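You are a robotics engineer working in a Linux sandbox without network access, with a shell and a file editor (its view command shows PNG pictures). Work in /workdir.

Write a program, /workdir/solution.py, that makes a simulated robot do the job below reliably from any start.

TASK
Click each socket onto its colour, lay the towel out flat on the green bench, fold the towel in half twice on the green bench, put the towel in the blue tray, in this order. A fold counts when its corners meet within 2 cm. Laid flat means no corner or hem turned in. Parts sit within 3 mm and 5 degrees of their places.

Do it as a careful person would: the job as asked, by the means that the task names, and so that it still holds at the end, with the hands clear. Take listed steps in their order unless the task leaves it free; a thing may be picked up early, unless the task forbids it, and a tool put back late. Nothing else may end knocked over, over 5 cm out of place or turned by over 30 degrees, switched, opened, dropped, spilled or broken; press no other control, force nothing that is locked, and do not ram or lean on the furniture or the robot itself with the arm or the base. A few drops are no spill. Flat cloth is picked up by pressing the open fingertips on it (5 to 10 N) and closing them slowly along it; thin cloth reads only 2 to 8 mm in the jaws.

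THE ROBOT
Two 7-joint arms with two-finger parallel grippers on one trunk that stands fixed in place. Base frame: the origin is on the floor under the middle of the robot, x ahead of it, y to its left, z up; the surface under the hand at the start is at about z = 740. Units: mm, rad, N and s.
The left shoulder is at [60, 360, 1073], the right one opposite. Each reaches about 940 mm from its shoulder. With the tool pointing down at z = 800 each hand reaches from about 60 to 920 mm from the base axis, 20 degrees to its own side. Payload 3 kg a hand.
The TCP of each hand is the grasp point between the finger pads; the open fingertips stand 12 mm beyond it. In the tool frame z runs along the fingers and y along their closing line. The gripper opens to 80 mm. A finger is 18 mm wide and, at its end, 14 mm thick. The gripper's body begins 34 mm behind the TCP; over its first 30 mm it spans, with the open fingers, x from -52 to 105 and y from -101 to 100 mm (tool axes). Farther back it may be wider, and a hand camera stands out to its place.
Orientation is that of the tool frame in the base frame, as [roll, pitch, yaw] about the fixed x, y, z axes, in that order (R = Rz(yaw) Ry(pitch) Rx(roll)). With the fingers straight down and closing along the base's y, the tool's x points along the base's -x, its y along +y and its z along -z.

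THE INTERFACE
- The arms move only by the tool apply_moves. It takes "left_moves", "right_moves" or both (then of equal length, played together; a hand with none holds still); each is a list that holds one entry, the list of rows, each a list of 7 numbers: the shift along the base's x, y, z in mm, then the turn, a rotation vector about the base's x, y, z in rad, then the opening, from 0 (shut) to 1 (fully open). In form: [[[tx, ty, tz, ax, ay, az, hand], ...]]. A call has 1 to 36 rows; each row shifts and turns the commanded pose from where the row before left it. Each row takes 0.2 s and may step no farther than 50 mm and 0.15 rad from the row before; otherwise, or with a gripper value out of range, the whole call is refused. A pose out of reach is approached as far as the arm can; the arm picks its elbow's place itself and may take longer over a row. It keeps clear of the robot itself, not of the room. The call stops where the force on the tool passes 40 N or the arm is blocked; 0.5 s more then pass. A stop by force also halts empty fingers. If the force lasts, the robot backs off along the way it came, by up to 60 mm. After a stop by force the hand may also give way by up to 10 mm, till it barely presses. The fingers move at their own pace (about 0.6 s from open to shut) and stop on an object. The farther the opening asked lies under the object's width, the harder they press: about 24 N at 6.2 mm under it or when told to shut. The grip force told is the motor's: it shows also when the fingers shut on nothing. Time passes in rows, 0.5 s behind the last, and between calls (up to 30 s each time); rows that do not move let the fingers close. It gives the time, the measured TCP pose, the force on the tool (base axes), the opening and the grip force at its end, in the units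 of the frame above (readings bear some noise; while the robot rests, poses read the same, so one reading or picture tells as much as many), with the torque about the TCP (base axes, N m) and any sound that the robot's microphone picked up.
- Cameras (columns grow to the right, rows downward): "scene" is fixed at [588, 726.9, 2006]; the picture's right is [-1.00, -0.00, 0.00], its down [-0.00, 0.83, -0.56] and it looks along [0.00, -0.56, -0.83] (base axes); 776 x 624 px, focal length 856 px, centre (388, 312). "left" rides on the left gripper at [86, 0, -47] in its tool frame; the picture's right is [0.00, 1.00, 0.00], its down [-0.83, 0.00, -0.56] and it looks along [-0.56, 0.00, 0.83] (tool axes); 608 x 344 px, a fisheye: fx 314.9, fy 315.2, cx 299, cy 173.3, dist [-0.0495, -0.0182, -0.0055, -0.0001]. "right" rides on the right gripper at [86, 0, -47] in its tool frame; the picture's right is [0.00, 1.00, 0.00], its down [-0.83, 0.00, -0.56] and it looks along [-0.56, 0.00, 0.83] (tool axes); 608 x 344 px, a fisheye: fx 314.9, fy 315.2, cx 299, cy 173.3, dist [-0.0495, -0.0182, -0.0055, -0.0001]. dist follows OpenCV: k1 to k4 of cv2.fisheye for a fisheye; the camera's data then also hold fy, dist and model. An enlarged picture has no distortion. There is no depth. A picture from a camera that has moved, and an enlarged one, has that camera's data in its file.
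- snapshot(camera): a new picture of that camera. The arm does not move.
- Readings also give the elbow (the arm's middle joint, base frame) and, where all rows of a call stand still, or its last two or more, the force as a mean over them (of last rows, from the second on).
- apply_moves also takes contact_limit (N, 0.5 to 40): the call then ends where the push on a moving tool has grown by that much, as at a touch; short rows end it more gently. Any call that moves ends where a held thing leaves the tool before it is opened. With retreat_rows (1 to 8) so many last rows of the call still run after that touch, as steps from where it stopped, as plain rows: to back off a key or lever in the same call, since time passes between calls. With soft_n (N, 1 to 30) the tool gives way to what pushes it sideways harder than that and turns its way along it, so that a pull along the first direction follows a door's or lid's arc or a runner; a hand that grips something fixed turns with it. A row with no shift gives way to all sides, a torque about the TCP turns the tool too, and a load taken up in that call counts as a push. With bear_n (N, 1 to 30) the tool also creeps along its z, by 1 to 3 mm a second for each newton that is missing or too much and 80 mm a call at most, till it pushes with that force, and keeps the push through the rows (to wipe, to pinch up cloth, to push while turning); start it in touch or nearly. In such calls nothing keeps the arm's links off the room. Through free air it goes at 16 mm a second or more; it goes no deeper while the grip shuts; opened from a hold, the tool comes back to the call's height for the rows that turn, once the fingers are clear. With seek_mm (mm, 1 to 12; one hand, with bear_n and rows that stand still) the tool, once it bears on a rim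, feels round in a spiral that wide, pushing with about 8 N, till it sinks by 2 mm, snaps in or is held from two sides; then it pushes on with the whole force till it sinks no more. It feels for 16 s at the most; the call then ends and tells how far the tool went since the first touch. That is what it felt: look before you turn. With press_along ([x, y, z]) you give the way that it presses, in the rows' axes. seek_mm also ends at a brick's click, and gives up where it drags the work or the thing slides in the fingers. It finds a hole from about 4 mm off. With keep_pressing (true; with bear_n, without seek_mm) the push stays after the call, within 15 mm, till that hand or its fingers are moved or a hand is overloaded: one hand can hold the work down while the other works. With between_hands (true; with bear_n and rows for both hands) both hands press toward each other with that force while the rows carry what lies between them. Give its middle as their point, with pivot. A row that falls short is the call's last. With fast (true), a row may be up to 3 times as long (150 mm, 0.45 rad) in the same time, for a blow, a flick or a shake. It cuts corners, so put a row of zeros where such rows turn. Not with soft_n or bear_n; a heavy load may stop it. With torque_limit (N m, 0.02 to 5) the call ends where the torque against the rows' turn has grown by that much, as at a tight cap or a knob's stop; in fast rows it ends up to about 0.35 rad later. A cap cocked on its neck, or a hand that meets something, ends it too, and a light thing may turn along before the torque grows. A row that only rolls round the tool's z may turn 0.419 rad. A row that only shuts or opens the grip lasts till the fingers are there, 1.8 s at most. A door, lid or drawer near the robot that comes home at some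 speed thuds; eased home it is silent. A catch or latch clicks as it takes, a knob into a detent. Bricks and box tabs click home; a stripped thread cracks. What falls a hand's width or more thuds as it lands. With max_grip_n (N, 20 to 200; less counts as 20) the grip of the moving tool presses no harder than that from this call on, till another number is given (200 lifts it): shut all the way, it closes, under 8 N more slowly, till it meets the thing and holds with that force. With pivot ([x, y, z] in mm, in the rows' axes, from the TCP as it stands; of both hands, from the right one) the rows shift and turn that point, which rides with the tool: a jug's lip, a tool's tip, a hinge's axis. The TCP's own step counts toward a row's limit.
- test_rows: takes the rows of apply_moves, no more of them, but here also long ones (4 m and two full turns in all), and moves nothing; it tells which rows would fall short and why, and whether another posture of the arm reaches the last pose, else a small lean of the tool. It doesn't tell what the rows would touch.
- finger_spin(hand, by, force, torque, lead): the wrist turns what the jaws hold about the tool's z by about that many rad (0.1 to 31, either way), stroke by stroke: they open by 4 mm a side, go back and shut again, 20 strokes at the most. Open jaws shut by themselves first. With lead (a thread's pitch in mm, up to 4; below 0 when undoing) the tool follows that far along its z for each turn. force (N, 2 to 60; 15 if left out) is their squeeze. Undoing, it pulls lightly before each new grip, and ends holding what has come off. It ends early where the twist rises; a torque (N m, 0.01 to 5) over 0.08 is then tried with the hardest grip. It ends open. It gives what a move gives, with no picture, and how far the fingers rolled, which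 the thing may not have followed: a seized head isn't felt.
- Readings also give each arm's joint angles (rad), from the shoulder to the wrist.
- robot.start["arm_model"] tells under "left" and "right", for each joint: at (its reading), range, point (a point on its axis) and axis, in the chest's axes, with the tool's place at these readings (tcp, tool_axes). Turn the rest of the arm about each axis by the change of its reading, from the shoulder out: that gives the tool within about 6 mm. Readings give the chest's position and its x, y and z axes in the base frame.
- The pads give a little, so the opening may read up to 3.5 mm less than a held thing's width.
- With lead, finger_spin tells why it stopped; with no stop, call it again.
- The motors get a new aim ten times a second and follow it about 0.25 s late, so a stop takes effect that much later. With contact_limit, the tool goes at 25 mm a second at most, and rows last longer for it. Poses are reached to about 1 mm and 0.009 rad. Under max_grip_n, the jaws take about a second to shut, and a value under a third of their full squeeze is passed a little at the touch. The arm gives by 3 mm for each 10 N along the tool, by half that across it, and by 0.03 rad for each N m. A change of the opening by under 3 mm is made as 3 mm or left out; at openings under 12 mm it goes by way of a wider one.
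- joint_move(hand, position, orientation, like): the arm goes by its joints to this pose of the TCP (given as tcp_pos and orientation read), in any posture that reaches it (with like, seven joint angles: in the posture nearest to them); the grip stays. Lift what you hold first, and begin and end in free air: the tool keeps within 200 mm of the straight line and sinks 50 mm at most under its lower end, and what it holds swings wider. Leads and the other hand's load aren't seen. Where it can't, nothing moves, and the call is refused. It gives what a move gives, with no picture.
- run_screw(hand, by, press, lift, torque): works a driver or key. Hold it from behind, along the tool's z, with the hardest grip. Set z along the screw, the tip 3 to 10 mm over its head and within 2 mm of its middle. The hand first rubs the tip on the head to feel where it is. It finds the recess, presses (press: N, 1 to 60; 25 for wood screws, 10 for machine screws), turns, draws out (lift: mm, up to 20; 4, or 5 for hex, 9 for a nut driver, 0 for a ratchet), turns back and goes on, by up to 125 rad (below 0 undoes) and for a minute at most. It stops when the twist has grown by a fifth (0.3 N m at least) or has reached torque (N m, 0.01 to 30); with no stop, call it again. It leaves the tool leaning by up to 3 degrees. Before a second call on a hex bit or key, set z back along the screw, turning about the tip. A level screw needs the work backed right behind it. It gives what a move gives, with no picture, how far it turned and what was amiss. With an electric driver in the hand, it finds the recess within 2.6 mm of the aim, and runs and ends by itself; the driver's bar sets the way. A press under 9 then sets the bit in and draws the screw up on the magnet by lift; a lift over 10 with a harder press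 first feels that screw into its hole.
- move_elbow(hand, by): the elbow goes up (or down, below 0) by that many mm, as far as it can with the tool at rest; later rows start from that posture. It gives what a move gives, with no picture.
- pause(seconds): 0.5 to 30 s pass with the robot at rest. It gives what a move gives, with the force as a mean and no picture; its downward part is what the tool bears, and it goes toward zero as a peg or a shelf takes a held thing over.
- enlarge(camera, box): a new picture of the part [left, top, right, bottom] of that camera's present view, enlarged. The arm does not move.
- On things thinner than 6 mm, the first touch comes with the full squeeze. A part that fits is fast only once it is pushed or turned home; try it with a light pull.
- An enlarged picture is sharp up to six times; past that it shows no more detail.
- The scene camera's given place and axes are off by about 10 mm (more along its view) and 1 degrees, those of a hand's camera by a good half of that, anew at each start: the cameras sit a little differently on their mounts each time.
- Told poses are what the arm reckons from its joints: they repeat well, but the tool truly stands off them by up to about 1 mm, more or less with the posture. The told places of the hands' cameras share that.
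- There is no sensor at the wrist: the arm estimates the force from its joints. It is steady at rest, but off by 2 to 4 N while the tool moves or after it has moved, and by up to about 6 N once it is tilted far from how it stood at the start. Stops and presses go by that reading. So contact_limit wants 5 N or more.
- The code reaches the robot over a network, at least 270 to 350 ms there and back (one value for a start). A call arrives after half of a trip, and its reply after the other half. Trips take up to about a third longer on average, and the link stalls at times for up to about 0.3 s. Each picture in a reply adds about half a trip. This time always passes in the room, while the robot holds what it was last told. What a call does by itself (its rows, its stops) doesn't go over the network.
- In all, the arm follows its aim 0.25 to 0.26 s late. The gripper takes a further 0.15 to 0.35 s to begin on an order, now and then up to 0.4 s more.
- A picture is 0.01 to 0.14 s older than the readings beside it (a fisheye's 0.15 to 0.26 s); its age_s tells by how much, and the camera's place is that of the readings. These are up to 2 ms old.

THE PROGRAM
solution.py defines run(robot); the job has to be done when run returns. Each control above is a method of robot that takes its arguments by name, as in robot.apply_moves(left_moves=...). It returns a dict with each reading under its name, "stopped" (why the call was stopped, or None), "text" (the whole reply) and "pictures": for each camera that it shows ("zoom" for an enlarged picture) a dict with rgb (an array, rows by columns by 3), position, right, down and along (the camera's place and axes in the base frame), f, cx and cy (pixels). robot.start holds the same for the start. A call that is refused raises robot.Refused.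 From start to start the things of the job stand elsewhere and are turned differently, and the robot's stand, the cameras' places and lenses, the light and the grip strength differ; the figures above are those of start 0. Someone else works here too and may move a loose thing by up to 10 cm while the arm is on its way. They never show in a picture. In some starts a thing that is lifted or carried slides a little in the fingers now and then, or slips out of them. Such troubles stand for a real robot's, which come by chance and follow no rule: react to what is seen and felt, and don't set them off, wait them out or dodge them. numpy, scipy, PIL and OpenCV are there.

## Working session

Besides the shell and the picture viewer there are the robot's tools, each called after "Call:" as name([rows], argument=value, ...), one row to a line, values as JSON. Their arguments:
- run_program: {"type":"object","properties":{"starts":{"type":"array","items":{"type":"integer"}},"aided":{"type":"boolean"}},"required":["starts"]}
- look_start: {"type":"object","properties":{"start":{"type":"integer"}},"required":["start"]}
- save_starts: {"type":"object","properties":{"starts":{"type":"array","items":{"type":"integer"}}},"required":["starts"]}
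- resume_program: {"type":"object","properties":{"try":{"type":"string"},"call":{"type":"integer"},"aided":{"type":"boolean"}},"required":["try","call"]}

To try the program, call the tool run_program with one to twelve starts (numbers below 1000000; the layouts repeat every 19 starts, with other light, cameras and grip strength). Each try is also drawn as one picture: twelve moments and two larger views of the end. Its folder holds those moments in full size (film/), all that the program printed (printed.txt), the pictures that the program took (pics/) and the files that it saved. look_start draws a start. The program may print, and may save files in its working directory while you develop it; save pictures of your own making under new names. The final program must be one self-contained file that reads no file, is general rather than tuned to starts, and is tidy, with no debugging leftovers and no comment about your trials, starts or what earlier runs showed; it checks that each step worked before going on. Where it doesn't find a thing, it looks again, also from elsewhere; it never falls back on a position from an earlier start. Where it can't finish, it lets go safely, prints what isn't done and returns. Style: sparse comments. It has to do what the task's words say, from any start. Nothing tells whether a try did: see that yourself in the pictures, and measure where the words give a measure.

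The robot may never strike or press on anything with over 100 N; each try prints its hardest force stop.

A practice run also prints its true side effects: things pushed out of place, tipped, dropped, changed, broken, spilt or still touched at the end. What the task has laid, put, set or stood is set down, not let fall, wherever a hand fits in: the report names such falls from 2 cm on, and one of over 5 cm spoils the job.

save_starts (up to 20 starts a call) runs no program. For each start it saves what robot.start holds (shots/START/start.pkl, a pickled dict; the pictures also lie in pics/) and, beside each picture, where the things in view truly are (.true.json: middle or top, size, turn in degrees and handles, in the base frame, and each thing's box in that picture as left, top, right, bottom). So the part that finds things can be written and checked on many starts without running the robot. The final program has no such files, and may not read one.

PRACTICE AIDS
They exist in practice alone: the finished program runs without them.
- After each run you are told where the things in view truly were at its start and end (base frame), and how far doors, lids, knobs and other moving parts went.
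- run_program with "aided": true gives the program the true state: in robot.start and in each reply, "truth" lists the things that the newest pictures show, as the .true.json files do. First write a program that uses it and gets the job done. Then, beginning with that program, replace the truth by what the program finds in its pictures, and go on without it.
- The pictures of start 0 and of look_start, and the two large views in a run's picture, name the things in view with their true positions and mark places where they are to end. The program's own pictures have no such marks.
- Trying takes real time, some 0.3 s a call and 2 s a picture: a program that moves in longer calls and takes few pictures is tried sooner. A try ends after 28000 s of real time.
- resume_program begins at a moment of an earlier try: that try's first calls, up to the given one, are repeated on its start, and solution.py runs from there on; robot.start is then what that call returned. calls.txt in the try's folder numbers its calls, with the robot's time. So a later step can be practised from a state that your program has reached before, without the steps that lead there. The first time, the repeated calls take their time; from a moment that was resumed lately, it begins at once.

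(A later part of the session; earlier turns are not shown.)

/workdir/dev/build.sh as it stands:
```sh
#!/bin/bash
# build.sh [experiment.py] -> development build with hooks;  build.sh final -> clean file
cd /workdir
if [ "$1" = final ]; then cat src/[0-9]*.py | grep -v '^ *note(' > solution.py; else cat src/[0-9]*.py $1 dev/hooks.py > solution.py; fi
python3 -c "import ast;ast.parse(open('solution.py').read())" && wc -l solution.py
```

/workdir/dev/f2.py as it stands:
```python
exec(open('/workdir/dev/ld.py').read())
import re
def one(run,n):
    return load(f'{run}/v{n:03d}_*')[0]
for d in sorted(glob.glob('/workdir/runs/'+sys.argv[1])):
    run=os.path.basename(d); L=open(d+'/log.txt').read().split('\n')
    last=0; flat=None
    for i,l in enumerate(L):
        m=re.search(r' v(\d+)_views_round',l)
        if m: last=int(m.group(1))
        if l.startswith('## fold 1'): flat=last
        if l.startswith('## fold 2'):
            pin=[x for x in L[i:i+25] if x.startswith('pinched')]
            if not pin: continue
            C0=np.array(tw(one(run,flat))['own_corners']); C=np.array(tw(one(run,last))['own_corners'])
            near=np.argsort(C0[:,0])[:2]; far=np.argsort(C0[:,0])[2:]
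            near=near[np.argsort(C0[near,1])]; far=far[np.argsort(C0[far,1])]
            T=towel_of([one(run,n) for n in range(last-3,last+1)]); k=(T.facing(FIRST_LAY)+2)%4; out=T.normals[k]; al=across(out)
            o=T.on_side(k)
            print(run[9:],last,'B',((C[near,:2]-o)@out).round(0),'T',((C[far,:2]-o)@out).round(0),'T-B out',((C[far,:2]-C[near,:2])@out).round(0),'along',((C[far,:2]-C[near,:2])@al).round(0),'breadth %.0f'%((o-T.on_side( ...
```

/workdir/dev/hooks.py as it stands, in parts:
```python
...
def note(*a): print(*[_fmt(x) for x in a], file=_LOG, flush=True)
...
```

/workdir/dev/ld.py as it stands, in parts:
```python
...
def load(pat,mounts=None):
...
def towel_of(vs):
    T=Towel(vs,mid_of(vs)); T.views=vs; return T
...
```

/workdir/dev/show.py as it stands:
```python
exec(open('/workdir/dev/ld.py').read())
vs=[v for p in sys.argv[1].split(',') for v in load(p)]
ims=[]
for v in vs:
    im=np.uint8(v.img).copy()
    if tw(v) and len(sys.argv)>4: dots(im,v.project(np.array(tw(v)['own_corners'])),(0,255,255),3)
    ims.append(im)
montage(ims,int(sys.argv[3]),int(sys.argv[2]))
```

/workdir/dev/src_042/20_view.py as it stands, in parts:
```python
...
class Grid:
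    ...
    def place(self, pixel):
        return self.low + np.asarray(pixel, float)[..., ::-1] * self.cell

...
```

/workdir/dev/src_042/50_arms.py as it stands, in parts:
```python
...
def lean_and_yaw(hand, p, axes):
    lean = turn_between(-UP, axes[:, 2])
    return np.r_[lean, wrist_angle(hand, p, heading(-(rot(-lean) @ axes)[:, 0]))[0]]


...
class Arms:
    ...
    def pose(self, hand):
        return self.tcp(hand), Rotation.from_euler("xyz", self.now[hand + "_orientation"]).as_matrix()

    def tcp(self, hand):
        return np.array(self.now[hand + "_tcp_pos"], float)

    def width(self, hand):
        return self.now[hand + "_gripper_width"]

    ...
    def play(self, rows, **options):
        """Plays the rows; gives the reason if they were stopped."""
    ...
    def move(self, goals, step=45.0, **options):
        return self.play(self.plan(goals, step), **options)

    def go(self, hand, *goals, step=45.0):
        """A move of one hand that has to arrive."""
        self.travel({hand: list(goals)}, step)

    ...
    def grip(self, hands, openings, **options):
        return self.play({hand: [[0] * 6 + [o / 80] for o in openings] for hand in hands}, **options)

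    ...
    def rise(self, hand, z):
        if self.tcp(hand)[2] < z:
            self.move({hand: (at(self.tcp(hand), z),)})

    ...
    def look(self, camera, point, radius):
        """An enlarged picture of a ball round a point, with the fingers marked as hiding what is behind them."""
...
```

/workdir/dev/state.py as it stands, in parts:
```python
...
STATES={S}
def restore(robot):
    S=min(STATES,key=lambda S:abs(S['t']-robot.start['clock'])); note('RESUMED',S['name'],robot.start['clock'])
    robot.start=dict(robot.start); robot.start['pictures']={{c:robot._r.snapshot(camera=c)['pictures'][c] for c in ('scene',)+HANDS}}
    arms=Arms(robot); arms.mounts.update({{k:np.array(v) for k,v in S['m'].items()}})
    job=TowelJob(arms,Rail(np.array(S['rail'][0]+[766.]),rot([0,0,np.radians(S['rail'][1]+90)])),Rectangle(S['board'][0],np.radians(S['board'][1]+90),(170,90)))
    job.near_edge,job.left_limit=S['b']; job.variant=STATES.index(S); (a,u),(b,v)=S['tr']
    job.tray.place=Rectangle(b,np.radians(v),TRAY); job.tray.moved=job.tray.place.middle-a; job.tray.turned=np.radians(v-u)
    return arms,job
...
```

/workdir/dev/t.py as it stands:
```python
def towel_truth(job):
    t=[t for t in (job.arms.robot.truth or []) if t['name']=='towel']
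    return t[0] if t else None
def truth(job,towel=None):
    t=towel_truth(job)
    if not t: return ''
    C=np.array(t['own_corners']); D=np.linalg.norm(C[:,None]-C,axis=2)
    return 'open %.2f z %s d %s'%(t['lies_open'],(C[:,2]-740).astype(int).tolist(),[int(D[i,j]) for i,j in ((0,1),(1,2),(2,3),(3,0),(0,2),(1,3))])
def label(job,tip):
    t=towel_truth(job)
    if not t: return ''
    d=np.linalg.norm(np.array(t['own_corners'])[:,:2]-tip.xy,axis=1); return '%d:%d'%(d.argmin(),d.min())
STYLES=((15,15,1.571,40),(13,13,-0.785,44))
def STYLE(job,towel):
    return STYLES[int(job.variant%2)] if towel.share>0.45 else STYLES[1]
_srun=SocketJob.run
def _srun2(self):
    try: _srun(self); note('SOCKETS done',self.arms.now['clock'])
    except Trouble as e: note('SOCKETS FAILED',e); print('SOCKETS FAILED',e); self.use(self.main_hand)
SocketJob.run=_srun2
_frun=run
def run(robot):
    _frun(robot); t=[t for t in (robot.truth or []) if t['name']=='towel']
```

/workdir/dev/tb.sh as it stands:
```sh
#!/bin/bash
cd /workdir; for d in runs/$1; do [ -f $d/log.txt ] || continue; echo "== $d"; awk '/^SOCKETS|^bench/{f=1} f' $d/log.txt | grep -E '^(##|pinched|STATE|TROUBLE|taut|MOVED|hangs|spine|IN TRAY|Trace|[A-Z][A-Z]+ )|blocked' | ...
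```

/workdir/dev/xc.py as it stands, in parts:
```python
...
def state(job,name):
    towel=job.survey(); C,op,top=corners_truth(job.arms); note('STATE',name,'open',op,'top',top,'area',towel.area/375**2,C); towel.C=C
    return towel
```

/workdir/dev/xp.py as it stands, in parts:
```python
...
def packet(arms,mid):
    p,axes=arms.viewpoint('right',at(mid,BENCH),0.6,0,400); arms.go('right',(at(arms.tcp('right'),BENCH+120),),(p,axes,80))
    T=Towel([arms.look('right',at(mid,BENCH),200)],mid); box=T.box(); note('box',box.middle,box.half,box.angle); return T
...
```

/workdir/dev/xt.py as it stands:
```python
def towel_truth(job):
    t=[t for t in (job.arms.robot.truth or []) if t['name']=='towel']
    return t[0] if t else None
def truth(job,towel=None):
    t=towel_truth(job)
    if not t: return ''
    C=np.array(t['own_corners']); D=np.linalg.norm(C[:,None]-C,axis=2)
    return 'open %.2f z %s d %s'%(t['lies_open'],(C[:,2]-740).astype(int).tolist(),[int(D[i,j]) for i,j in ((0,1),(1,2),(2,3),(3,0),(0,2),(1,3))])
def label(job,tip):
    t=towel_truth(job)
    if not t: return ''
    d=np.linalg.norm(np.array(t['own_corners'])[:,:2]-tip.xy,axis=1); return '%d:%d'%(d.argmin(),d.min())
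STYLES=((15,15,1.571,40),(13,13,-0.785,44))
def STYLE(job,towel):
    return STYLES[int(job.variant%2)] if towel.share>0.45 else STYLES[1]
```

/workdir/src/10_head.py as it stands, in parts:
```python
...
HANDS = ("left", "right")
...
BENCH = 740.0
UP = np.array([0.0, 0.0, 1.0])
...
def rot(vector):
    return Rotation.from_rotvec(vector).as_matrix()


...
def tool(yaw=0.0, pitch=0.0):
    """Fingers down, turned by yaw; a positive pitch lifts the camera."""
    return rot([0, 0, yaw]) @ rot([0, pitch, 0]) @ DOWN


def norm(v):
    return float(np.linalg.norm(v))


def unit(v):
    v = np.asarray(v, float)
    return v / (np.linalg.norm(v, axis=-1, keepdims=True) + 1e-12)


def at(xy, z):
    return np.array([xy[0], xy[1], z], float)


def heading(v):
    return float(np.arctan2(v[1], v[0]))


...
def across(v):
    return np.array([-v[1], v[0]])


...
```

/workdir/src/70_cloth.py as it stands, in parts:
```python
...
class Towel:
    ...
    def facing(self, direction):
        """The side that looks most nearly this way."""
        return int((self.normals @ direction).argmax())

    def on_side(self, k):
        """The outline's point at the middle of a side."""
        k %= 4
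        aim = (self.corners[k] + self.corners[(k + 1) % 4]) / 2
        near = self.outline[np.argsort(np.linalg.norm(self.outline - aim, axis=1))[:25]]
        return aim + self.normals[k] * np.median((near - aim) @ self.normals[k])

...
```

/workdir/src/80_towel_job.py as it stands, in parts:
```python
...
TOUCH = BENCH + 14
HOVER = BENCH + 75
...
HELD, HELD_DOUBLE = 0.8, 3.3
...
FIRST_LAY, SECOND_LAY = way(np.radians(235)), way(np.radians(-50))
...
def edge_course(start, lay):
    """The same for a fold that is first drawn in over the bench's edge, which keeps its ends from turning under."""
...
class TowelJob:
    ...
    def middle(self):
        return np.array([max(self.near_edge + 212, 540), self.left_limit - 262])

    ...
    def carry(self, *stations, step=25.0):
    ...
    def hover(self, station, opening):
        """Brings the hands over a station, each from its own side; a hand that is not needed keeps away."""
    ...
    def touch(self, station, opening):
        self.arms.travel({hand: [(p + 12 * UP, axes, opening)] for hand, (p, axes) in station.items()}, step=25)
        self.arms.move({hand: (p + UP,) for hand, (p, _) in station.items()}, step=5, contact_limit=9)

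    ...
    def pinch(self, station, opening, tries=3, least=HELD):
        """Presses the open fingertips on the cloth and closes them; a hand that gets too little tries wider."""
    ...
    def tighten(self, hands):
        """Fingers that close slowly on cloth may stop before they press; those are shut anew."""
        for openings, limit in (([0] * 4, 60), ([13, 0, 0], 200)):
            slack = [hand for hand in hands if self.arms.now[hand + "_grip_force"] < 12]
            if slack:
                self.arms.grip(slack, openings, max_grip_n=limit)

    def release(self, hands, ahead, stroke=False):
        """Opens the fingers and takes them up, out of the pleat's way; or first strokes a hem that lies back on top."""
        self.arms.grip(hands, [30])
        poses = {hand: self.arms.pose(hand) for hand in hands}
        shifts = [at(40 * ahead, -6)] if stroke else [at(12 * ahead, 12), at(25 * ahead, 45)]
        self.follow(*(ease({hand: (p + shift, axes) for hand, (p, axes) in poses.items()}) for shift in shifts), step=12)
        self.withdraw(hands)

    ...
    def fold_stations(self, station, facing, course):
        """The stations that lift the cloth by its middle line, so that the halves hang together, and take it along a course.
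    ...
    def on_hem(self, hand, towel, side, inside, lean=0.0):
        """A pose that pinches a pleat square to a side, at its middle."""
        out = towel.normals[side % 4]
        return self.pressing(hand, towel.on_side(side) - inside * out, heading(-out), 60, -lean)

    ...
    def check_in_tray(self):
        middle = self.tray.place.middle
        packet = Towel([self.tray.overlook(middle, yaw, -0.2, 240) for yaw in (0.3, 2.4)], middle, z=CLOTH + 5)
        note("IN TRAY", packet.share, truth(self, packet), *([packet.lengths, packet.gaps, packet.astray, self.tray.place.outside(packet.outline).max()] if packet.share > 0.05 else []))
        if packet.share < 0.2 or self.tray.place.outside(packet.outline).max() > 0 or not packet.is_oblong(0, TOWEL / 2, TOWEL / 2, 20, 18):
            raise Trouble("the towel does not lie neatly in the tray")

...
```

```bash
cd /workdir; cat dev/res.sh dev/xr.py dev/state.py; head -5 runs/045_start2/log.txt runs/046_start18/log.txt | cut -c1-200; head -3 runs/046_start18/calls.txt; ls -la runs/046_start18 | head; for d in runs/047_* runs/042_*; do echo $d $(grep -E '^(bench|## fold 2)' -A1 $d/log.txt | grep -oE '#[0-9]+ t=[0-9]+' | tr '\n' ' ') $(grep -oE 't=[0-9]+' $d/log.txt | tail -1) $(tail -1 $d/log.txt) ; done; python3 dev/f2.py '044_*'
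```

```text
#!/bin/bash
# res.sh exp.py run:call ...
cd /workdir; e=$1; shift; (cat dev/xt.py; python3 dev/state.py "$@"; cat dev/$e) > dev/t.py; dev/build.sh dev/t.py

def restore(robot):
    robot.start=dict(robot.start); robot.start['pictures']={c:robot._r.snapshot(camera=c)['pictures'][c] for c in ('scene',)+HANDS}
    arms=Arms(robot); arms.mounts.update({k:np.array(v) for k,v in {'left': [2.2753643512863544, -1.2236511617995092, 10.428070402703188, -0.00487781097603321, 0.0036954056517656524, -0.0047065923296730205], 'right': [4.698110982216893, 3.135378991999775, 2.549633099614824, 0.001030160397117052, -0.0037846304088482345, 0.00583676633112041]}.items()})
    job=TowelJob(arms,Rail(np.array([567.0, 266.0]+[766.]),rot([0,0,np.radians(-88.0+90)])),Rectangle([565.0, 324.0],np.radians(-88.0+90),(170,90)))
    job.near_edge,job.right_edge,job.left_limit=[355.0, -659.0, 226.58]; job.set_middle()
    job.tray=Rectangle([568.0,-441.0],np.radians(-14.00),TRAY); job.tray_home=Rectangle([568.0,-329.4],np.radians(-14.00),TRAY)
    return arms,job

# state.py run:call ... -> prints a restore() for resumed experiments
import sys,re,glob,pickle,numpy as np
sys.path.insert(0,'/workdir/dev'); from layouts import things
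S=[]
for arg in sys.argv[1:]:
    run,call=arg.split(':'); call=int(call); s=int(run.split('start')[1]); d=things(s%19)
    m={}
    for f in sorted(glob.glob(f'/workdir/runs/{run}/v*_views_round.pkl'))[:4]:
        x=pickle.load(open(f,'rb')); m[x['camera']]=x['mount'].tolist()
    log=open(f'/workdir/runs/{run}/log.txt').read()
    b=[float(x) for x in re.search(r'^bench (\S+) (\S+)',log,re.M).groups()]
    k=re.search(r'^  #%d '%(call+1),log,re.M); head=log[:k.start()] if k else log
    tr=re.findall(r'^tray (\S+) (\S+)',head,re.M); t=float(re.findall(r' t=(\d+)',head)[-1])
    r=d['socket rail']; bd=d['socket board']
    S.append(dict(t=t,m=m,rail=(r['centre'][:2],r['yaw']),board=(bd['centre'][:2],bd['yaw']),b=b,tr=[(eval(a),float(c)) for a,c in (tr[0],tr[-1])],name=arg))
print(f'''
STATES={S}
def restore(robot):
    S=min(STATES,key=lambda S:abs(S['t']-robot.start['clock'])); note('RESUMED',S['name'],robot.start['clock'])
    robot.start=dict(robot.start); robot.start['pictures']={{c:robot._r.snapshot(camera=c)['pictures'][c] for c in ('scene',)+HANDS}}
    arms=Arms(robot); arms.mounts.update({{k:np.array(v) for k,v in S['m'].items()}})
    job=TowelJob(arms,Rail(np.array(S['rail'][0]+[766.]),rot([0,0,np.radians(S['rail'][1]+90)])),Rectangle(S['board'][0],np.radians(S['board'][1]+90),(170,90)))
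    job.near_edge,job.left_limit=S['b']; job.variant=STATES.index(S); (a,u),(b,v)=S['tr']
    job.tray.place=Rectangle(b,np.radians(v),TRAY); job.tray.moved=job.tray.place.middle-a; job.tray.turned=np.radians(v-u)
    return arms,job
''')
==> runs/045_start2/log.txt <==
RESUMED 042_start2:89 206.90
  #1 t=212 14  (l [673.2,-101.7,1104.5] (-1 -2 0) 79.80 0) (r [417.4,-390.4,1106.8] (1 1 -2) 79.90 0)   | left hand out of reach, approached as far as the arm can: row 14 (row 14: the arm is stretched
  #2 v001_views_round left
  #3 v002_views_round right
  #4 t=217 12  (l [417.4,-85.6,1106.0] (0 0 -1) 79.80 0) (r [677.9,-375.4,1106.5] (-1 1 -2) 79.90 0)   | stops so far: 1, the hardest at 40 N

==> runs/046_start18/log.txt <==
RESUMED 042_start18:103 232.80
  #1 t=238 14  (l [680.7,-53.7,1106.8] (0 1 1) 80.00 0) (r [418.4,-342.6,1106.5] (0 1 0) 80.00 0)  
  #2 v001_views_round left
  #3 v002_views_round right
  #4 t=242 12  (l [420.2,-35.0,1106.7] (0 1 1) 80.00 0) (r [679.3,-327.1,1106.5] (-1 2 -2) 80.00 0)  
1 2.1 s apply_moves
2 2.4 s enlarge
3 2.9 s enlarge
total 9592
drwxr-xr-x   4 agent agent    4096 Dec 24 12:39 .
drwxr-xr-x 125 agent agent    4096 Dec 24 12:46 ..
-rw-r--r--   1 agent agent    3264 Jan  1  1970 calls.txt
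drwxr-xr-x   2 agent agent    4096 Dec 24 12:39 film
-rw-r--r--   1 agent agent 1329182 Jan  1  1970 film.png
-rw-r--r--   1 agent agent    4514 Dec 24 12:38 log.txt
drwxr-xr-x   2 agent agent    4096 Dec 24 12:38 pics
-rw-r--r--   1 agent agent     401 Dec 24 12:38 printed.txt
-rw-r--r--   1 agent agent   99818 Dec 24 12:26 solution.py
runs/047_start380 #477 t=800 #628 t=1224 t=1350 real time 2127.64
runs/047_start381 #380 t=594 #496 t=903 #692 t=1446 #1654 t=4073 t=4110 real time 7873.53
runs/047_start382 #266 t=436 #337 t=630 #460 t=944 #704 t=1603 #802 t=1860 t=1976 real time 3550.42
runs/047_start383 #352 t=468 t=3233 real time 6119.38
runs/047_start384 #264 t=428 #415 t=842 #666 t=1536 #812 t=1934 #1142 t=2828 t=2969 real time 5725.26
runs/047_start385 #246 t=383 #343 t=635 #585 t=1283 #814 t=1911 #932 t=2238 #1121 t=2744 t=2863 real time 6041.97
runs/047_start387 #257 t=406 #348 t=647 #638 t=1454 t=1572 real time 2871.21
runs/047_start388 #225 t=374 #324 t=634 #473 t=1018 t=1143 real time 2117.81
runs/047_start390 #354 t=636 #666 t=1458 #1051 t=2461 #1206 t=2856 t=2974 real time 5795.99
runs/047_start393 #437 t=708 #528 t=944 #718 t=1446 #895 t=1912 t=2101 real time 3935.11
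runs/047_start396 #292 t=441 #383 t=685 #500 t=1000 #771 t=1686 #1010 t=2303 t=2397 real time 4616.87
runs/047_start398 #313 t=476 #529 t=1048 #1241 t=2959 t=3078 real time 6175.12
runs/042_start0 #40 t=71 #164 t=391 #302 t=717 t=788 real time 1385.83
runs/042_start1 #40 t=70 #147 t=351 #247 t=589 t=664 real time 1228.50
runs/042_start10 #40 t=73 t=903 real time 1555.16
runs/042_start12 #41 t=74 #344 t=861 t=938 real time 1541.87
runs/042_start14 #40 t=70 #127 t=281 t=385 real time 677.76
runs/042_start18 #40 t=71 #110 t=248 t=375 real time 713.79
runs/042_start2 #40 t=74 #96 t=222 t=340 real time 521.33
runs/042_start3 #40 t=73 #146 t=347 t=461 real time 769.82
runs/042_start5 #40 t=72 #255 t=658 #355 t=895 t=967 real time 1772.87
runs/042_start6 #40 t=75 #129 t=320 #240 t=594 t=663 real time 1176.96
runs/042_start7 #40 t=72 #176 t=406 t=514 real time 915.96
runs/042_start8 #40 t=71 #181 t=439 t=540 real time 933.11
116 84 B [-7. -6.] T [-4. -3.] T-B out [2. 3.] along [ 2. -3.] breadth 183 pinched scoop (6.20)
135 63 B [-8. -7.] T [-4.  1.] T-B out [3. 8.] along [2. 3.] breadth 191 pinched (6.10 4.20)
154 58 B [-4. -2.] T [-0. -1.] T-B out [4. 1.] along [4. 3.] breadth 188 pinched (2.80 5.20)
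173 69 B [-12.  -5.] T [-2.  1.] T-B out [10.  6.] along [1. 3.] breadth 184 pinched (4.20 4.00)
192 46 B [-7. -4.] T [-4. -1.] T-B out [3. 2.] along [4. 0.] breadth 190 pinched (6.00 6.20)
211 62 B [-6. -5.] T [-2. -1.] T-B out [4. 3.] along [ 5. -3.] breadth 185 pinched (2.60 4.60)
78 106 B [-8. -6.] T [-3. -3.] T-B out [5. 3.] along [ 2. -9.] breadth 186 pinched scoop (5.00)
97 46 B [-1. -9.] T [-3. -0.] T-B out [-2.  9.] along [8. 0.] breadth 189 pinched (4.00 3.60)
```

```bash
cd /workdir; for s in 97 192 154; do dev/tb.sh 044_start$s 150 | tail -8; grep -B3 -A1 '^## fold 2' runs/044_start$s/log.txt | cut -c1-120; tail -4 runs/044_start$s/log.txt | cut -c1-150; done; dev/tb.sh 042_start2 150 | tail -12;  dev/tb.sh 042_start18 150 | tail -12
```

```text
## fold 1
pinched (2.60 2.60)
hangs (2.60 2.60) v042_fold open 0.08 z [20,19,18,25] d [371,6,368,29,377,362]
STATE 0.51 open 0.52 z [1,1,2,20] d [372,8,365,20,373,365] [190,379,186,372] [2,10,4,1] [0,5,1,1]
## fold 2 0 82.37
pinched (4.00 3.60)
hangs (2.30 3.60) v047_fold_again open 0.10 z [1,1,15,21] d [85,117,42,53,82,116]
STATE 0.29 open 0.30 z [1,23,1,4] d [48,107,35,89,71,130] [223,210,182,195] [7,33,0,3] [22,6,1,2]
  #120 v045_views_round left
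  #121 v046_views_round right
STATE 0.51 open 0.52 z [1, 1, 2, 20] d [372, 8, 365, 20, 373, 365] [190.6,379.3,186.4,372.5] [2.2,10.9,4.0,1.5] [0.4,5.2
## fold 2 0 82.37
  #122 t=277 16  (l [592.8,-180.0,814.4] (1 1 0) 52.10 0) (r [495.8,-316.0,814.5] (-1 0 1) 51.50 0)  
  #137 v050_views_round left
  #138 v051_views_round right
STATE 0.29 open 0.30 z [1, 23, 1, 4] d [48, 107, 35, 89, 71, 130] [223.5,210.6,182.1,195.0] [7.8,33.1,0.9,3.4] [22.1,6.5,1.0,2.5]
real time 557.64
pinched (2.60 3.80)
hangs (2.40 2.40) v042_fold open 0.10 z [18,22,19,18] d [34,366,13,372,369,370]
STATE 0.51 open 0.51 z [1,11,2,1] d [10,368,5,372,368,372] [184,378,188,374] [3,7,2,5] [0,3,0,4]
## fold 2 3 51.45
pinched (6.00 6.20)
pinched (6.00 6.20)
hangs (6.00 6.20) v048_fold_again open 0.06 z [18,30,23,18] d [40,57,11,7,18,48]
STATE 0.25 open 0.27 z [2,16,1,1] d [15,18,13,3,16,15] [190,183,190,184] [7,7,4,3] [0,0,0,0]
  #121 t=301 joint_move {'hand': 'right', 'position': [679.4, -374.9, 1106.4], 'orientation': [3.138, 0.005, -0.779], 'l
straightened right [0.92,0.38,-1.1,1.7,0.36,1.28,-2.62] [-0.01,0.2,-0.01,1.72,0.01,1.24,-2.39] 1.33
STATE 0.51 open 0.51 z [1, 11, 2, 1] d [10, 368, 5, 372, 368, 372] [184.1,378.7,188.8,374.9] [3.7,7.4,2.2,5.5] [0.4,3.1,
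## fold 2 3 51.45
  #122 t=305 16  (l [595.3,-180.4,814.5] (2 -1 0) 51.80 0) (r [497.6,-310.8,814.4] (0 -2 0) 51.80 0)  
  #142 v051_views_round left
  #143 v052_views_round right
STATE 0.25 open 0.27 z [2, 16, 1, 1] d [15, 18, 13, 3, 16, 15] [190.4,183.4,190.3,184.7] [7.5,7.6,4.4,3.9] [0.72,0.53,0.64,0.43]
real time 621.79
## fold 1
pinched (2.60 2.60)
hangs (2.40 2.40) v054_fold open 0.07 z [18,21,18,18] d [20,370,10,371,368,373]
STATE 0.51 open 0.52 z [1,3,3,3] d [4,368,6,369,365,372] [187,378,187,371] [1,3,2,3] [1,1,1,1]
## fold 2 0 81.41
pinched (2.80 5.20)
hangs (2.80 5.00) v059_fold_again open 0.10 z [9,15,17,4] d [54,43,99,75,56,123]
STATE 0.29 open 0.30 z [31,1,2,1] d [69,32,113,76,92,106] [228,194,183,193] [15,26,0,3] [18,5,0,0]
  #156 v057_views_round left
  #157 v058_views_round right
STATE 0.51 open 0.52 z [1, 3, 3, 3] d [4, 368, 6, 369, 365, 372] [187.1,378.8,187.6,371.9] [1.32,3.65,2.5,3.17] [1.53,1.
## fold 2 0 81.41
  #158 t=369 16  (l [594.8,-176.6,815.2] (-1 1 0) 51.80 0) (r [497.4,-313.7,815.0] (-1 -1 0) 52.00 0)  
  #173 v062_views_round left
  #174 v063_views_round right
STATE 0.29 open 0.30 z [31, 1, 2, 1] d [69, 32, 113, 76, 92, 106] [228.6,194.3,183.5,193.9] [15.4,26.9,0.7,3.6] [18.0,5.0,0.6,0.8]
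real time 763.77
## fold 1
pinched (2.60 2.50)
hangs (2.50 2.40) v034_fold open 0.08 z [17,23,19,19] d [23,373,14,374,370,378]
STATE 0.52 open 0.52 z [1,14,2,1] d [13,370,6,371,366,375] [188,381,189,374] [4,6,2,3] [0,1,0,1]
## fold 2
pinched (3.30 3.90)
hangs (3.20 3.90) v043_fold open 0.06 z [18,20,22,15] d [17,34,7,15,18,32]
STATE 0.26 open 0.27 z [3,17,1,1] d [15,25,15,3,14,16] [190,187,191,188] [7,4,4,5] [0,0,0,0]
## tow
spine 8.20
IN TRAY 0.25 open 0.26 z [7,20,5,5] d [21,26,7,2,6,22] [189,181,185,183] [5,3,1,5] [0,2,2,1] -22.86
END open 0.26 z [7,20,5,5] d [18,23,7,2,6,19]
## fold 1
pinched (2.30 2.60)
hangs (2.30 2.60) v037_fold open 0.07 z [20,19,19,21] d [371,7,373,19,370,374]
STATE 0.51 open 0.52 z [1,1,2,6] d [370,4,371,8,368,373] [188,378,188,374] [2,3,1,1] [0,1,1,0]
## fold 2
pinched (6.40 6.10)
hangs (6.10 3.50) v046_fold open 0.06 z [19,19,24,24] d [13,9,41,20,22,33]
STATE 0.25 open 0.27 z [3,4,6,1] d [7,4,13,13,9,15] [191,182,189,182] [4,3,3,1] [0,0,0,0]
## tow
spine 12.50
IN TRAY 0.25 open 0.27 z [7,11,10,6] d [4,20,9,11,19,13] [183,180,185,196] [8,6,6,6] [1,4,5,1] -16.00
END open 0.27 z [7,11,10,6] d [5,20,10,11,20,11]
```

```bash
cd /workdir; grep -B3 -A1 -E '^## (fold 2|tow)' runs/042_start18/log.txt | cut -c1-160; grep -n 'FIRST_LAY\|SECOND_LAY' dev/src_042/*.py | head -4
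cat > dev/stub.py <<'E'
# stub.py run:call ... -> the towel as last surveyed before that call
exec(open('/workdir/dev/ld.py').read())
import re
out={}
for arg in sys.argv[1:]:
    run,call=arg.split(':'); log=open(f'/workdir/runs/{run}/log.txt').read()
    ns=[int(n) for c,n in re.findall(r'#(\d+) v(\d+)_views_round',log) if int(c)<=int(call)][-4:]
    T=towel_of([load(f'{run}/v{n:03d}_*')[0] for n in ns])
    out[arg]={k:np.round(getattr(T,k),4 if k=='normals' else 1).tolist() for k in ('outline','normals','corners','middle','lengths')}
print('STUBS=',out)
print('''
class Stub(Towel):
    def __init__(s,d): s.__dict__.update({k:np.array(v) for k,v in d.items()})
    def still_at(s,*a): return True
def stub(job): return Stub(STUBS[STATES[job.variant]['name']])
''')
E
python3 - <<'E'
import re
s=open('/workdir/dev/state.py').read()
s=s.replace("""    robot.start=dict(robot.start); robot.start['pictures']={{c:robot._r.snapshot(camera=c)['pictures'][c] for c in ('scene',)+HANDS}}""",
"""    robot.start=dict(robot.start); robot.start['pictures']=dict(robot.start.get('pictures') or {{}})
    for c in ('scene',)+HANDS:
        if c not in robot.start['pictures']: robot.start['pictures'][c]=robot._r.snapshot(camera=c)['pictures'][c]""")
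open('/workdir/dev/state.py','w').write(s)
E
```

```text
  #108 v040_views_round left
  #109 v041_views_round right
STATE 0.51 open 0.52 z [1, 1, 2, 6] d [370, 4, 371, 8, 368, 373] [188.3,378.3,188.0,374.4] [2.87,3.96,1.86,1.95] [0.53,1.15,1.11,0.93]
## fold 2
  #110 t=248 16  (l [592.1,-131.2,815.3] (0 1 0) 51.90 0) (r [494.5,-267.8,815.1] (1 1 -2) 51.90 0)  
--
  #134 t=313 15  (r [547.8,-590.5,1084.5] (-2 0 0) 80.00 0)  
  #135 v051_overlook right
tray [563.0,-573.0] 0.00 0.86
## tow
  #136 t=318 13  (l [400.1,560.3,1070.3] (0 0 1) 39.70 0) (r [550.8,-214.1,814.3] (0 0 -1) 40.00 0)  
dev/src_042/80_towel_job.py:11:FIRST_LAY, SECOND_LAY = way(np.radians(235)), way(np.radians(-50))
dev/src_042/80_towel_job.py:421:            folded = self.fold(towel, station, towel.normals[k], FIRST_LAY, self.middle + [10, 0])
dev/src_042/80_towel_job.py:424:                if not towel.is_oblong(towel.facing(FIRST_LAY), TOWEL + 1, TOWEL / 2, 13, 13):
dev/src_042/80_towel_job.py:431:            spine = strip.facing(FIRST_LAY)
```

```bash
cd /workdir; cat > dev/x21.py <<'E'
def edge_pose(strip, side, u, pitch):
    """the fingertip's lower edge lies u inside the side"""
    out=strip.normals[side%4]; axes=tool(heading(-out),pitch)
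    e=axes@[9*np.sign(-pitch),0,12.5]
    return at(strip.on_side(side)-u*out,BENCH+1.5)-e, axes
CLOSE=[52,*np.arange(52,0,-8),0,0,0]
def f2(job,strip,P):
    arms=job.arms; spine=strip.facing(FIRST_LAY); out=strip.normals[(spine+2)%4]; kind=P['kind']
    station={"left": job.on_hem("left", strip, spine + 2, 8, 0.25), "right": job.on_hem("right", strip, spine, 13, 0.06)}
    course = edge_course(np.array([job.near_edge - 38, job.middle[1] + 137]), SECOND_LAY)
    stations = job.fold_stations(station, strip.normals[(spine + 1) % 4], course)
    hem=at(strip.on_side(spine+2),743)
    def see():
        if P.get('see',1): arms.look('left',hem,45)
    hinge=at(across(out),0)
    if kind=='roll':
        S,E,roll=P['S'],P['E'],P['roll']; u0=E+18-S
        first=edge_pose(strip,spine+2,u0,0.08)
        wait=(station['right'][0]-at(40*out,0),tool(heading(out),-0.2))
        job.hover({'left':first,'right':wait},52); job.touch({'left':first},52)
        n=int(np.ceil(S/3)); g=52/80
        rows=[[0]*6+[g]]*2+[[*(-S/n*out),0,0,0,0,g]]*n+[[0]*6+[g]]
        m=int(np.ceil((roll+0.08)/0.06))
        rows+=[[0,0,0,*((roll+0.08)/m*hinge),g]]*m+[[0]*6+[g]]
        arms.play({'left':rows},bear_n=P.get('N',6),pivot=[0,0,-12.5]); note('rolled',lean_and_yaw('left',*arms.pose('left')),(arms.pose('left')[0]+arms.pose('left')[1]@[9,0,12.5]-hem)[:2]@-out); see()
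        if P.get('alone'):
            arms.grip(['left'],CLOSE,bear_n=P.get('M',7)); job.tighten(['left']); see()
            arms.play({'left':[[0,0,0.5,*((0.25-roll)/2*hinge),0]]*2},pivot=[0,0,-12.5])
            arms.go('right',(at(station['right'][0],HOVER),station['right'][1])); job.pinch({'right':station['right']},52,least=HELD_DOUBLE)
        else:
            arms.go('right',(at(station['right'][0],HOVER),station['right'][1])); job.touch({'right':station['right']},52)
            arms.grip(HANDS,CLOSE,bear_n=P.get('M',7)); job.tighten(HANDS); see()
    if kind=='hard':
        station['left']=edge_pose(strip,spine+2,P['E'],-P['roll']); station['right']=job.on_hem("right", strip, spine, 13, 0.31-P['roll'])
        job.hover(station,52); job.touch(station,52); arms.grip(HANDS,CLOSE,bear_n=P['M']); job.tighten(HANDS); see()
    if kind=='first':
        station['left']=edge_pose(strip,spine+2,P['E'],-P['roll'])
        job.hover({'left':(station['left'][0]+at(30*out,0),station['left'][1]),'right':station['right']},52)
        job.pinch({'right':station['right']},P['W'],least=HELD_DOUBLE); arms.look('left',at(strip.middle,745),150)
        p,axes=arms.pose('right'); h=P['h']
        arms.move({'right':(p+at(P['in']*out,h),rot(-P['tilt']*hinge)@axes)},step=15); arms.look('left',at(strip.middle,745),150); arms.look('scene',at(strip.middle,760),200)
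        if P.get('stop'): return
        arms.go('left',(at(station['left'][0],HOVER),)); job.pinch({'left':station['left']},60,tries=1); see()
    note('pinched both',[arms.width(h) for h in HANDS])
    now={h:arms.pose(h) for h in HANDS}; now={h:(at(p,station[h][0][2]),station[h][1]) for h,(p,a) in now.items()}
    try: stations = job.fold_stations(now, strip.normals[(spine + 1) % 4], course)
    except Trouble: note('old stations')
    job.carry(*stations[:1]); arms.look("scene", at(strip.middle, 830), 200); note("hangs", [arms.width(hand) for hand in HANDS], truth(job))
    C=np.array(towel_truth(job)['own_corners'])
    if P.get('lay',1) and np.linalg.norm(C[:,None]-C,axis=2).max()<75:
        job.carry(*stations[1:9]); job.carry(*stations[9:], step=20); job.release(HANDS, SECOND_LAY)
        arms.look('scene',at(job.middle,745),200); note('PACKET',truth(job))
def run(robot):
    arms,job=restore(robot); note('VARIANT',P)
    f2(job,stub(job),P)
E
cat > dev/rv.sh <<'E'
#!/bin/bash
# rv.sh exp.py "dict(...)" : resumed experiment with parameters
cd /workdir; (cat dev/xt.py dev/states.txt; echo "P=$2"; cat dev/$1) > dev/t.py; dev/build.sh dev/t.py >/dev/null
E
chmod +x dev/rv.sh; A="042_start18:109 042_start18:135 044_start154:157"; (python3 dev/state.py $A; python3 dev/stub.py $A) > dev/states.txt; dev/rv.sh x21.py "dict(kind='roll',S=19,E=11,roll=0.25)"
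```

```text
(no output)
```

Call:
resume_program(try="042_start18", call=109, aided=true)

```text
start 18: the program ran to its end; ended at 288 s after 21 calls; force stops 0; side effects: towel tray was pushed out of place; picture: runs/048_start18/film.png
truly, at the start (base frame, mm): socket rail middle [465.0, 112.0, 763.0], turned -90.0 degrees; banded socket middle [562.0, 190.0, 768.0], turned 138.0 degrees; banded socket middle [630.0, 241.0, 768.0], turned 126.0 degrees; banded socket middle [315.0, 293.0, 749.0], turned -174.0 degrees; banded socket middle [342.0, 187.0, 768.0], turned 13.0 degrees; banded socket middle [517.0, 233.0, 768.0], turned -4.0 degrees; banded socket middle [390.0, 168.0, 768.0], turned -128.0 degrees; banded socket middle [486.0, 181.0, 768.0], turned 46.0 degrees; banded socket middle [428.0, 246.0, 768.0], turned -94.0 degrees; towel middle [517.0, -145.0, 762.0], its own corners [[541.0, -165.0, 741.0], [615.0, -61.0, 741.0], [519.0, -64.0, 742.0], [458.0, -274.0, 747.0]], 24% lying open; green bench top [670.0, -160.0, 740.0], turned -90.0 degrees; towel tray top [496.0, -483.0, 744.0], turned -63.0 degrees; socket board middle [465.0, 170.0, 746.0], turned -90.0 degrees; blue tray middle [496.0, -483.0, 755.0], turned -63.0 degrees
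truly, at the end (base frame, mm): socket rail middle [465.0, 112.0, 763.0], turned -90.0 degrees; banded socket middle [562.0, 190.0, 768.0], turned 138.0 degrees; banded socket middle [630.0, 241.0, 768.0], turned 126.0 degrees; banded socket middle [315.0, 293.0, 749.0], turned -174.0 degrees; banded socket middle [342.0, 187.0, 768.0], turned 13.0 degrees; banded socket middle [517.0, 233.0, 768.0], turned -4.0 degrees; banded socket middle [390.0, 168.0, 768.0], turned -128.0 degrees; banded socket middle [486.0, 181.0, 768.0], turned 46.0 degrees; banded socket middle [428.0, 246.0, 768.0], turned -94.0 degrees; towel middle [475.0, -166.0, 744.0], its own corners [[484.0, -44.0, 743.0], [482.0, -39.0, 744.0], [487.0, -39.0, 746.0], [493.0, -45.0, 742.0]], 27% lying open; green bench top [670.0, -160.0, 740.0], turned -90.0 degrees; towel tray top [562.0, -572.0, 744.0], turned -90.0 degrees; blue tray middle [562.0, -572.0, 755.0], turned -90.0 degrees; socket board middle [465.0, 170.0, 746.0], turned -90.0 degrees
```

```bash
cd /workdir; d=$(ls -d runs/* | tail -1); echo $d; cut -c1-220 $d/log.txt
```

```text
runs/048_start18
RESUMED 042_start18:109 242.40
VARIANT {'kind': 'roll', 'S': 19, 'E': 11, 'roll': 0.25}
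  #1 t=249 17  (l [594.7,-127.5,816.2] (0 1 1) 51.90 0) (r [470.5,-300.2,814.9] (-1 0 -1) 51.90 0)  
  #2 t=250 2  (l [595.2,-128.1,766.4] (0 0 -1) 51.90 0)  
  #3 t=252 3 {'contact_limit': 9} (l [594.7,-127.3,756.1] (0 0 3) 51.90 0)  
  #4 t=257 17 {'bear_n': 6, 'pivot': [0, 0, -12.5]} (l [586.1,-139.3,754.3] (0 0 6) 51.90 0)  
rolled [-0.21,0.15,0.0,-2.19] 11.26
  #5 v001_see left
  #6 t=259 2  (r [493.6,-269.1,814.3] (0 1 -1) 51.90 0)  
  #7 t=261 2  (r [493.9,-268.5,766.4] (2 1 -2) 51.90 0)  
  #8 t=262 3 {'contact_limit': 9} (r [493.7,-268.6,756.1] (1 0 -1) 51.90 0)  
  #9 t=267 11 {'bear_n': 7} (l [586.2,-139.8,754.1] (1 0 6) 4.10 42) (r [495.0,-268.5,754.6] (0 1 8) 3.80 42)  
  #10 v002_see left
pinched both (4.10 3.80)
  #11 t=270 8  (l [585.9,-137.1,941.0] (0 0 0) 4.10 42) (r [493.3,-269.9,940.9] (1 1 -1) 3.80 42)  
  #12 v003_f2 scene
hangs (4.10 3.80) open 0.06 z [21, 19, 26, 28] d [14, 9, 44, 25, 21, 39]
  #13 t=276 24  (l [218.9,26.8,879.9] (0 1 0) 4.10 42) (r [218.2,-133.6,879.8] (1 2 0) 3.80 42)  
  #14 t=282 25  (l [587.2,-161.5,767.6] (0 1 0) 4.10 42) (r [462.6,-264.5,768.0] (-1 2 -1) 3.80 42)  
  #15 t=284 1  (l [588.3,-161.3,766.9] (0 0 1) 29.90 0) (r [462.7,-264.9,766.6] (-2 1 0) 29.90 0)  
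  #16 t=286 5  (l [604.0,-180.8,812.2] (0 1 0) 29.90 0) (r [479.2,-283.9,812.2] (0 0 -2) 29.90 0)  
  #17 t=287 3  (l [643.3,-148.4,850.1] (1 1 -1) 29.90 0) (r [440.4,-315.3,849.5] (0 0 -2) 29.90 0)  
  #18 v004_f2 scene
PACKET open 0.27 z [3, 4, 6, 2] d [5, 5, 9, 9, 6, 12]
real time 407.15
```

```bash
cd /workdir; tail -3 runs/048_start18/calls.txt; python3 dev/show.py '048_start18/v00*' 520 2
```

```text
128 285.9 s apply_moves
129 287.4 s apply_moves
130 287.7 s enlarge
```

View /workdir/dev/v.png

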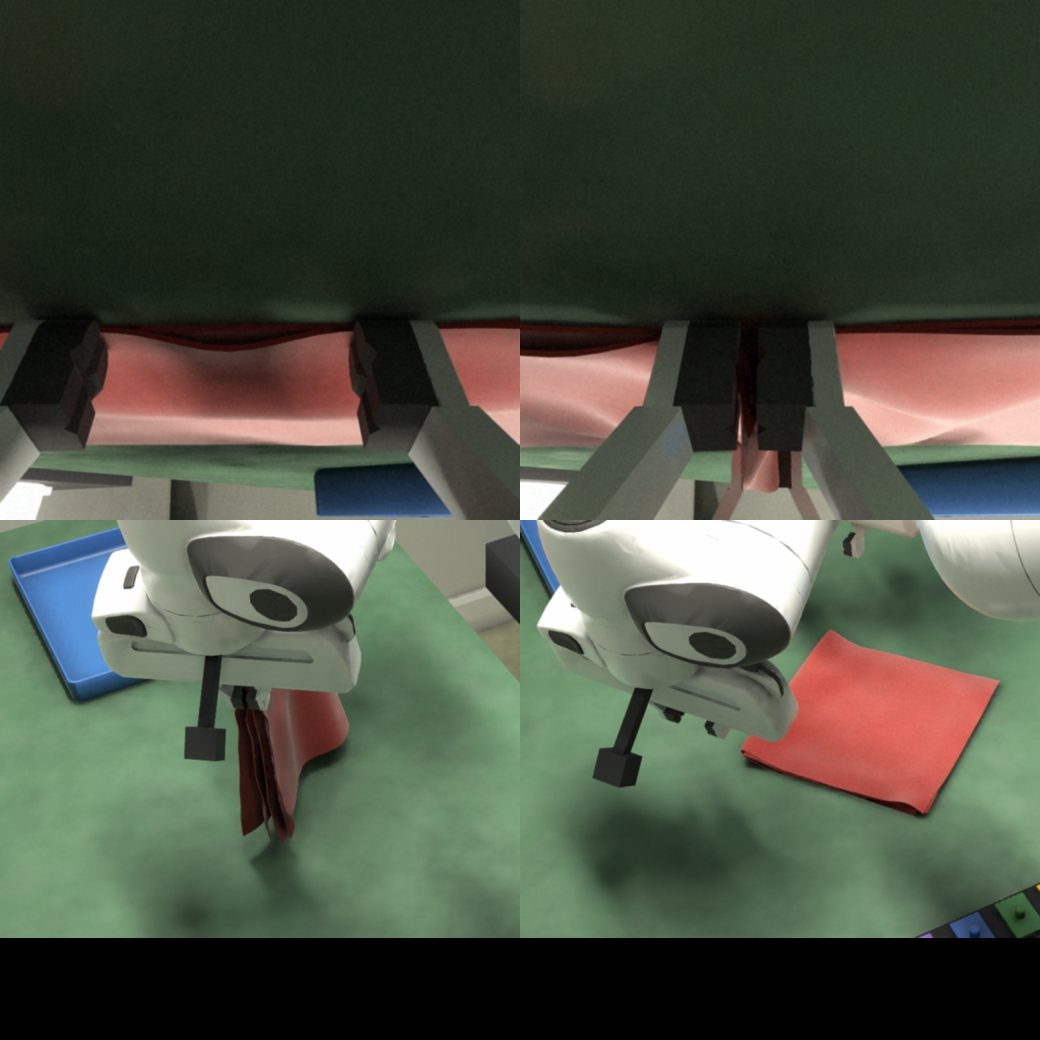

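```bash
cd /workdir; cat > dev/x22.py <<'E'
def tow(job,packet,P):
    arms,tray=job.arms,job.tray
    k = packet.facing(SECOND_LAY); out = packet.normals[k]; W=P['W']; kind=P.get('kind','scoop')
    base=packet.on_side(k)+P.get('along',0)*across(out)
    if kind=='scoop':
        station = {"right": (at(base - (W/2-P.get('o',5)) * out, TOUCH), rot(at(P['tilt'] * across(out), 0)) @ tool(heading(out) + np.pi / 2))}
        job.hover(station,W); job.touch(station,W)
        gaps = np.r_[[W] * 3, np.arange(W - 4, 8, -4), [0] * 4]
        creep = np.r_[0, 0, -np.diff(np.maximum(gaps, 6))[:-1]] / 2*P.get('creep',1)
        arms.play({"right": [[*-c * out, 0, 0, 0, 0, gap / 80] for c, gap in zip(creep, gaps)]}, bear_n=P['N'])
        job.tighten(['right']); turn=np.pi/2
    else:
        turn=np.pi; station={'right':(at(base-P['inside']*out,TOUCH),tool(heading(out)+turn,-P['tilt']))}
        job.hover(station,W); job.pinch(station,W,tries=1)
    arms.look('right',at(base-20*out,745),60); arms.look('scene',at(packet.middle,745),160); note("spine", arms.width("right"),truth(job))
    C=np.array(towel_truth(job)['own_corners']); note('u',((C[:,:2]-packet.on_side(k))@-out),'v',(C[:,:2]-packet.on_side(k))@across(out))
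    if not P.get('go'): return
    into = min(np.r_[tray.place.axes.T, -tray.place.axes.T], key=lambda axis: axis[1])
    p = arms.tcp("right")
    tail, stations = p[:2] - 100 * out, []
    for q in [p + 12 * UP] + [at(tray.place.middle + along * into, TOUCH + height)
                              for along, height in P.get('path',((-260, 25), (-170, 60), (-60, 60), (40, 40), (66, 14)))]:
        for r in np.linspace(p, q, int(norm(q - p) / 20) + 2)[1:]:
            tail = r[:2] + 100 * unit(tail - r[:2])
            stations.append({"right": (r, tool(heading(r[:2] - tail) + turn))})
        p = q
    job.carry(*stations[:-8]); arms.look('scene',at(arms.tcp('right'),760),220)
    job.carry(*stations[-8:])
    arms.grip(["right"], [30])
    arms.rise("right", BENCH + 120)
    job.check_in_tray()
def run(robot):
    arms,job=restore(robot); note('VARIANT',P)
    tow(job,stub(job),P)
E
cat > dev/lr.sh <<'E'
#!/bin/bash
# the last n resumed tries, briefly
cd /workdir; for d in $(ls -d runs/* | tail -${1:-1}); do echo "== $d $(tail -1 $d/log.txt)"; grep -vE '^  #|^RESUMED|^real' $d/log.txt | cut -c1-${2:-200}; done; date
E
chmod +x dev/lr.sh; dev/rv.sh x22.py "dict(W=66,N=8,tilt=0.04,go=1)"
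```

```text
(no output)
```

Call:
resume_program(try="042_start18", call=135, aided=true)

```text
start 18: the program ran to its end; ended at 349 s after 18 calls; force stops 0; side effects: towel tray was pushed out of place; picture: runs/049_start18/film.png
truly, at the start (base frame, mm): socket rail middle [465.0, 112.0, 763.0], turned -90.0 degrees; banded socket middle [562.0, 190.0, 768.0], turned 138.0 degrees; banded socket middle [630.0, 241.0, 768.0], turned 126.0 degrees; banded socket middle [315.0, 293.0, 749.0], turned -174.0 degrees; banded socket middle [342.0, 187.0, 768.0], turned 13.0 degrees; banded socket middle [517.0, 233.0, 768.0], turned -4.0 degrees; banded socket middle [390.0, 168.0, 768.0], turned -128.0 degrees; banded socket middle [486.0, 181.0, 768.0], turned 46.0 degrees; banded socket middle [428.0, 246.0, 768.0], turned -94.0 degrees; towel middle [517.0, -145.0, 762.0], its own corners [[541.0, -165.0, 741.0], [615.0, -61.0, 741.0], [519.0, -64.0, 742.0], [458.0, -274.0, 747.0]], 24% lying open; green bench top [670.0, -160.0, 740.0], turned -90.0 degrees; towel tray top [496.0, -483.0, 744.0], turned -63.0 degrees; socket board middle [465.0, 170.0, 746.0], turned -90.0 degrees; blue tray middle [496.0, -483.0, 755.0], turned -63.0 degrees
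truly, at the end (base frame, mm): socket rail middle [465.0, 112.0, 763.0], turned -90.0 degrees; banded socket middle [562.0, 190.0, 768.0], turned 138.0 degrees; banded socket middle [630.0, 241.0, 768.0], turned 126.0 degrees; banded socket middle [315.0, 293.0, 749.0], turned -174.0 degrees; banded socket middle [342.0, 187.0, 768.0], turned 13.0 degrees; banded socket middle [517.0, 233.0, 768.0], turned -4.0 degrees; banded socket middle [390.0, 168.0, 768.0], turned -128.0 degrees; banded socket middle [486.0, 181.0, 768.0], turned 46.0 degrees; banded socket middle [428.0, 246.0, 768.0], turned -94.0 degrees; towel middle [569.0, -609.0, 749.0], its own corners [[655.0, -522.0, 747.0], [660.0, -522.0, 748.0], [662.0, -524.0, 749.0], [659.0, -522.0, 745.0]], 23% lying open; green bench top [670.0, -160.0, 740.0], turned -90.0 degrees; towel tray top [562.0, -572.0, 744.0], turned -90.0 degrees; blue tray middle [562.0, -572.0, 755.0], turned -90.0 degrees; orange t-shirt middle [967.0, -533.0, 786.0], its own corners (two of the hem, then the upper outer ends) [[868.0, -490.0, 742.0], [900.0, -509.0, 741.0], [870.0, -573.0, 770.0], [870.0, -559.0, 744.0]], the middle of its top edge [1025.0, -555.0, 819.0], 12% lying open
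```

```bash
cd /workdir; dev/lr.sh; python3 dev/show.py '049_start18/v00*' 420 3
```

```text
== runs/049_start18 real time 228.73
VARIANT {'W': 66, 'N': 8, 'tilt': 0.04, 'go': 1}
spine 12.50 open 0.22 z [3, 4, 6, 1] d [7, 4, 13, 13, 9, 15]
u [181.0,185.7,183.2,171.2] v [85.5,90.7,93.8,94.3]
IN TRAY 0.23 open 0.23 z [7, 8, 9, 5] d [5, 3, 5, 4, 7, 3] [170.5,181.6,169.8,187.9] [2.6,1.1,5.5,3.1] [1.03,0.48,1.0,0.87] -11.52
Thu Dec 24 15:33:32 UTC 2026
```

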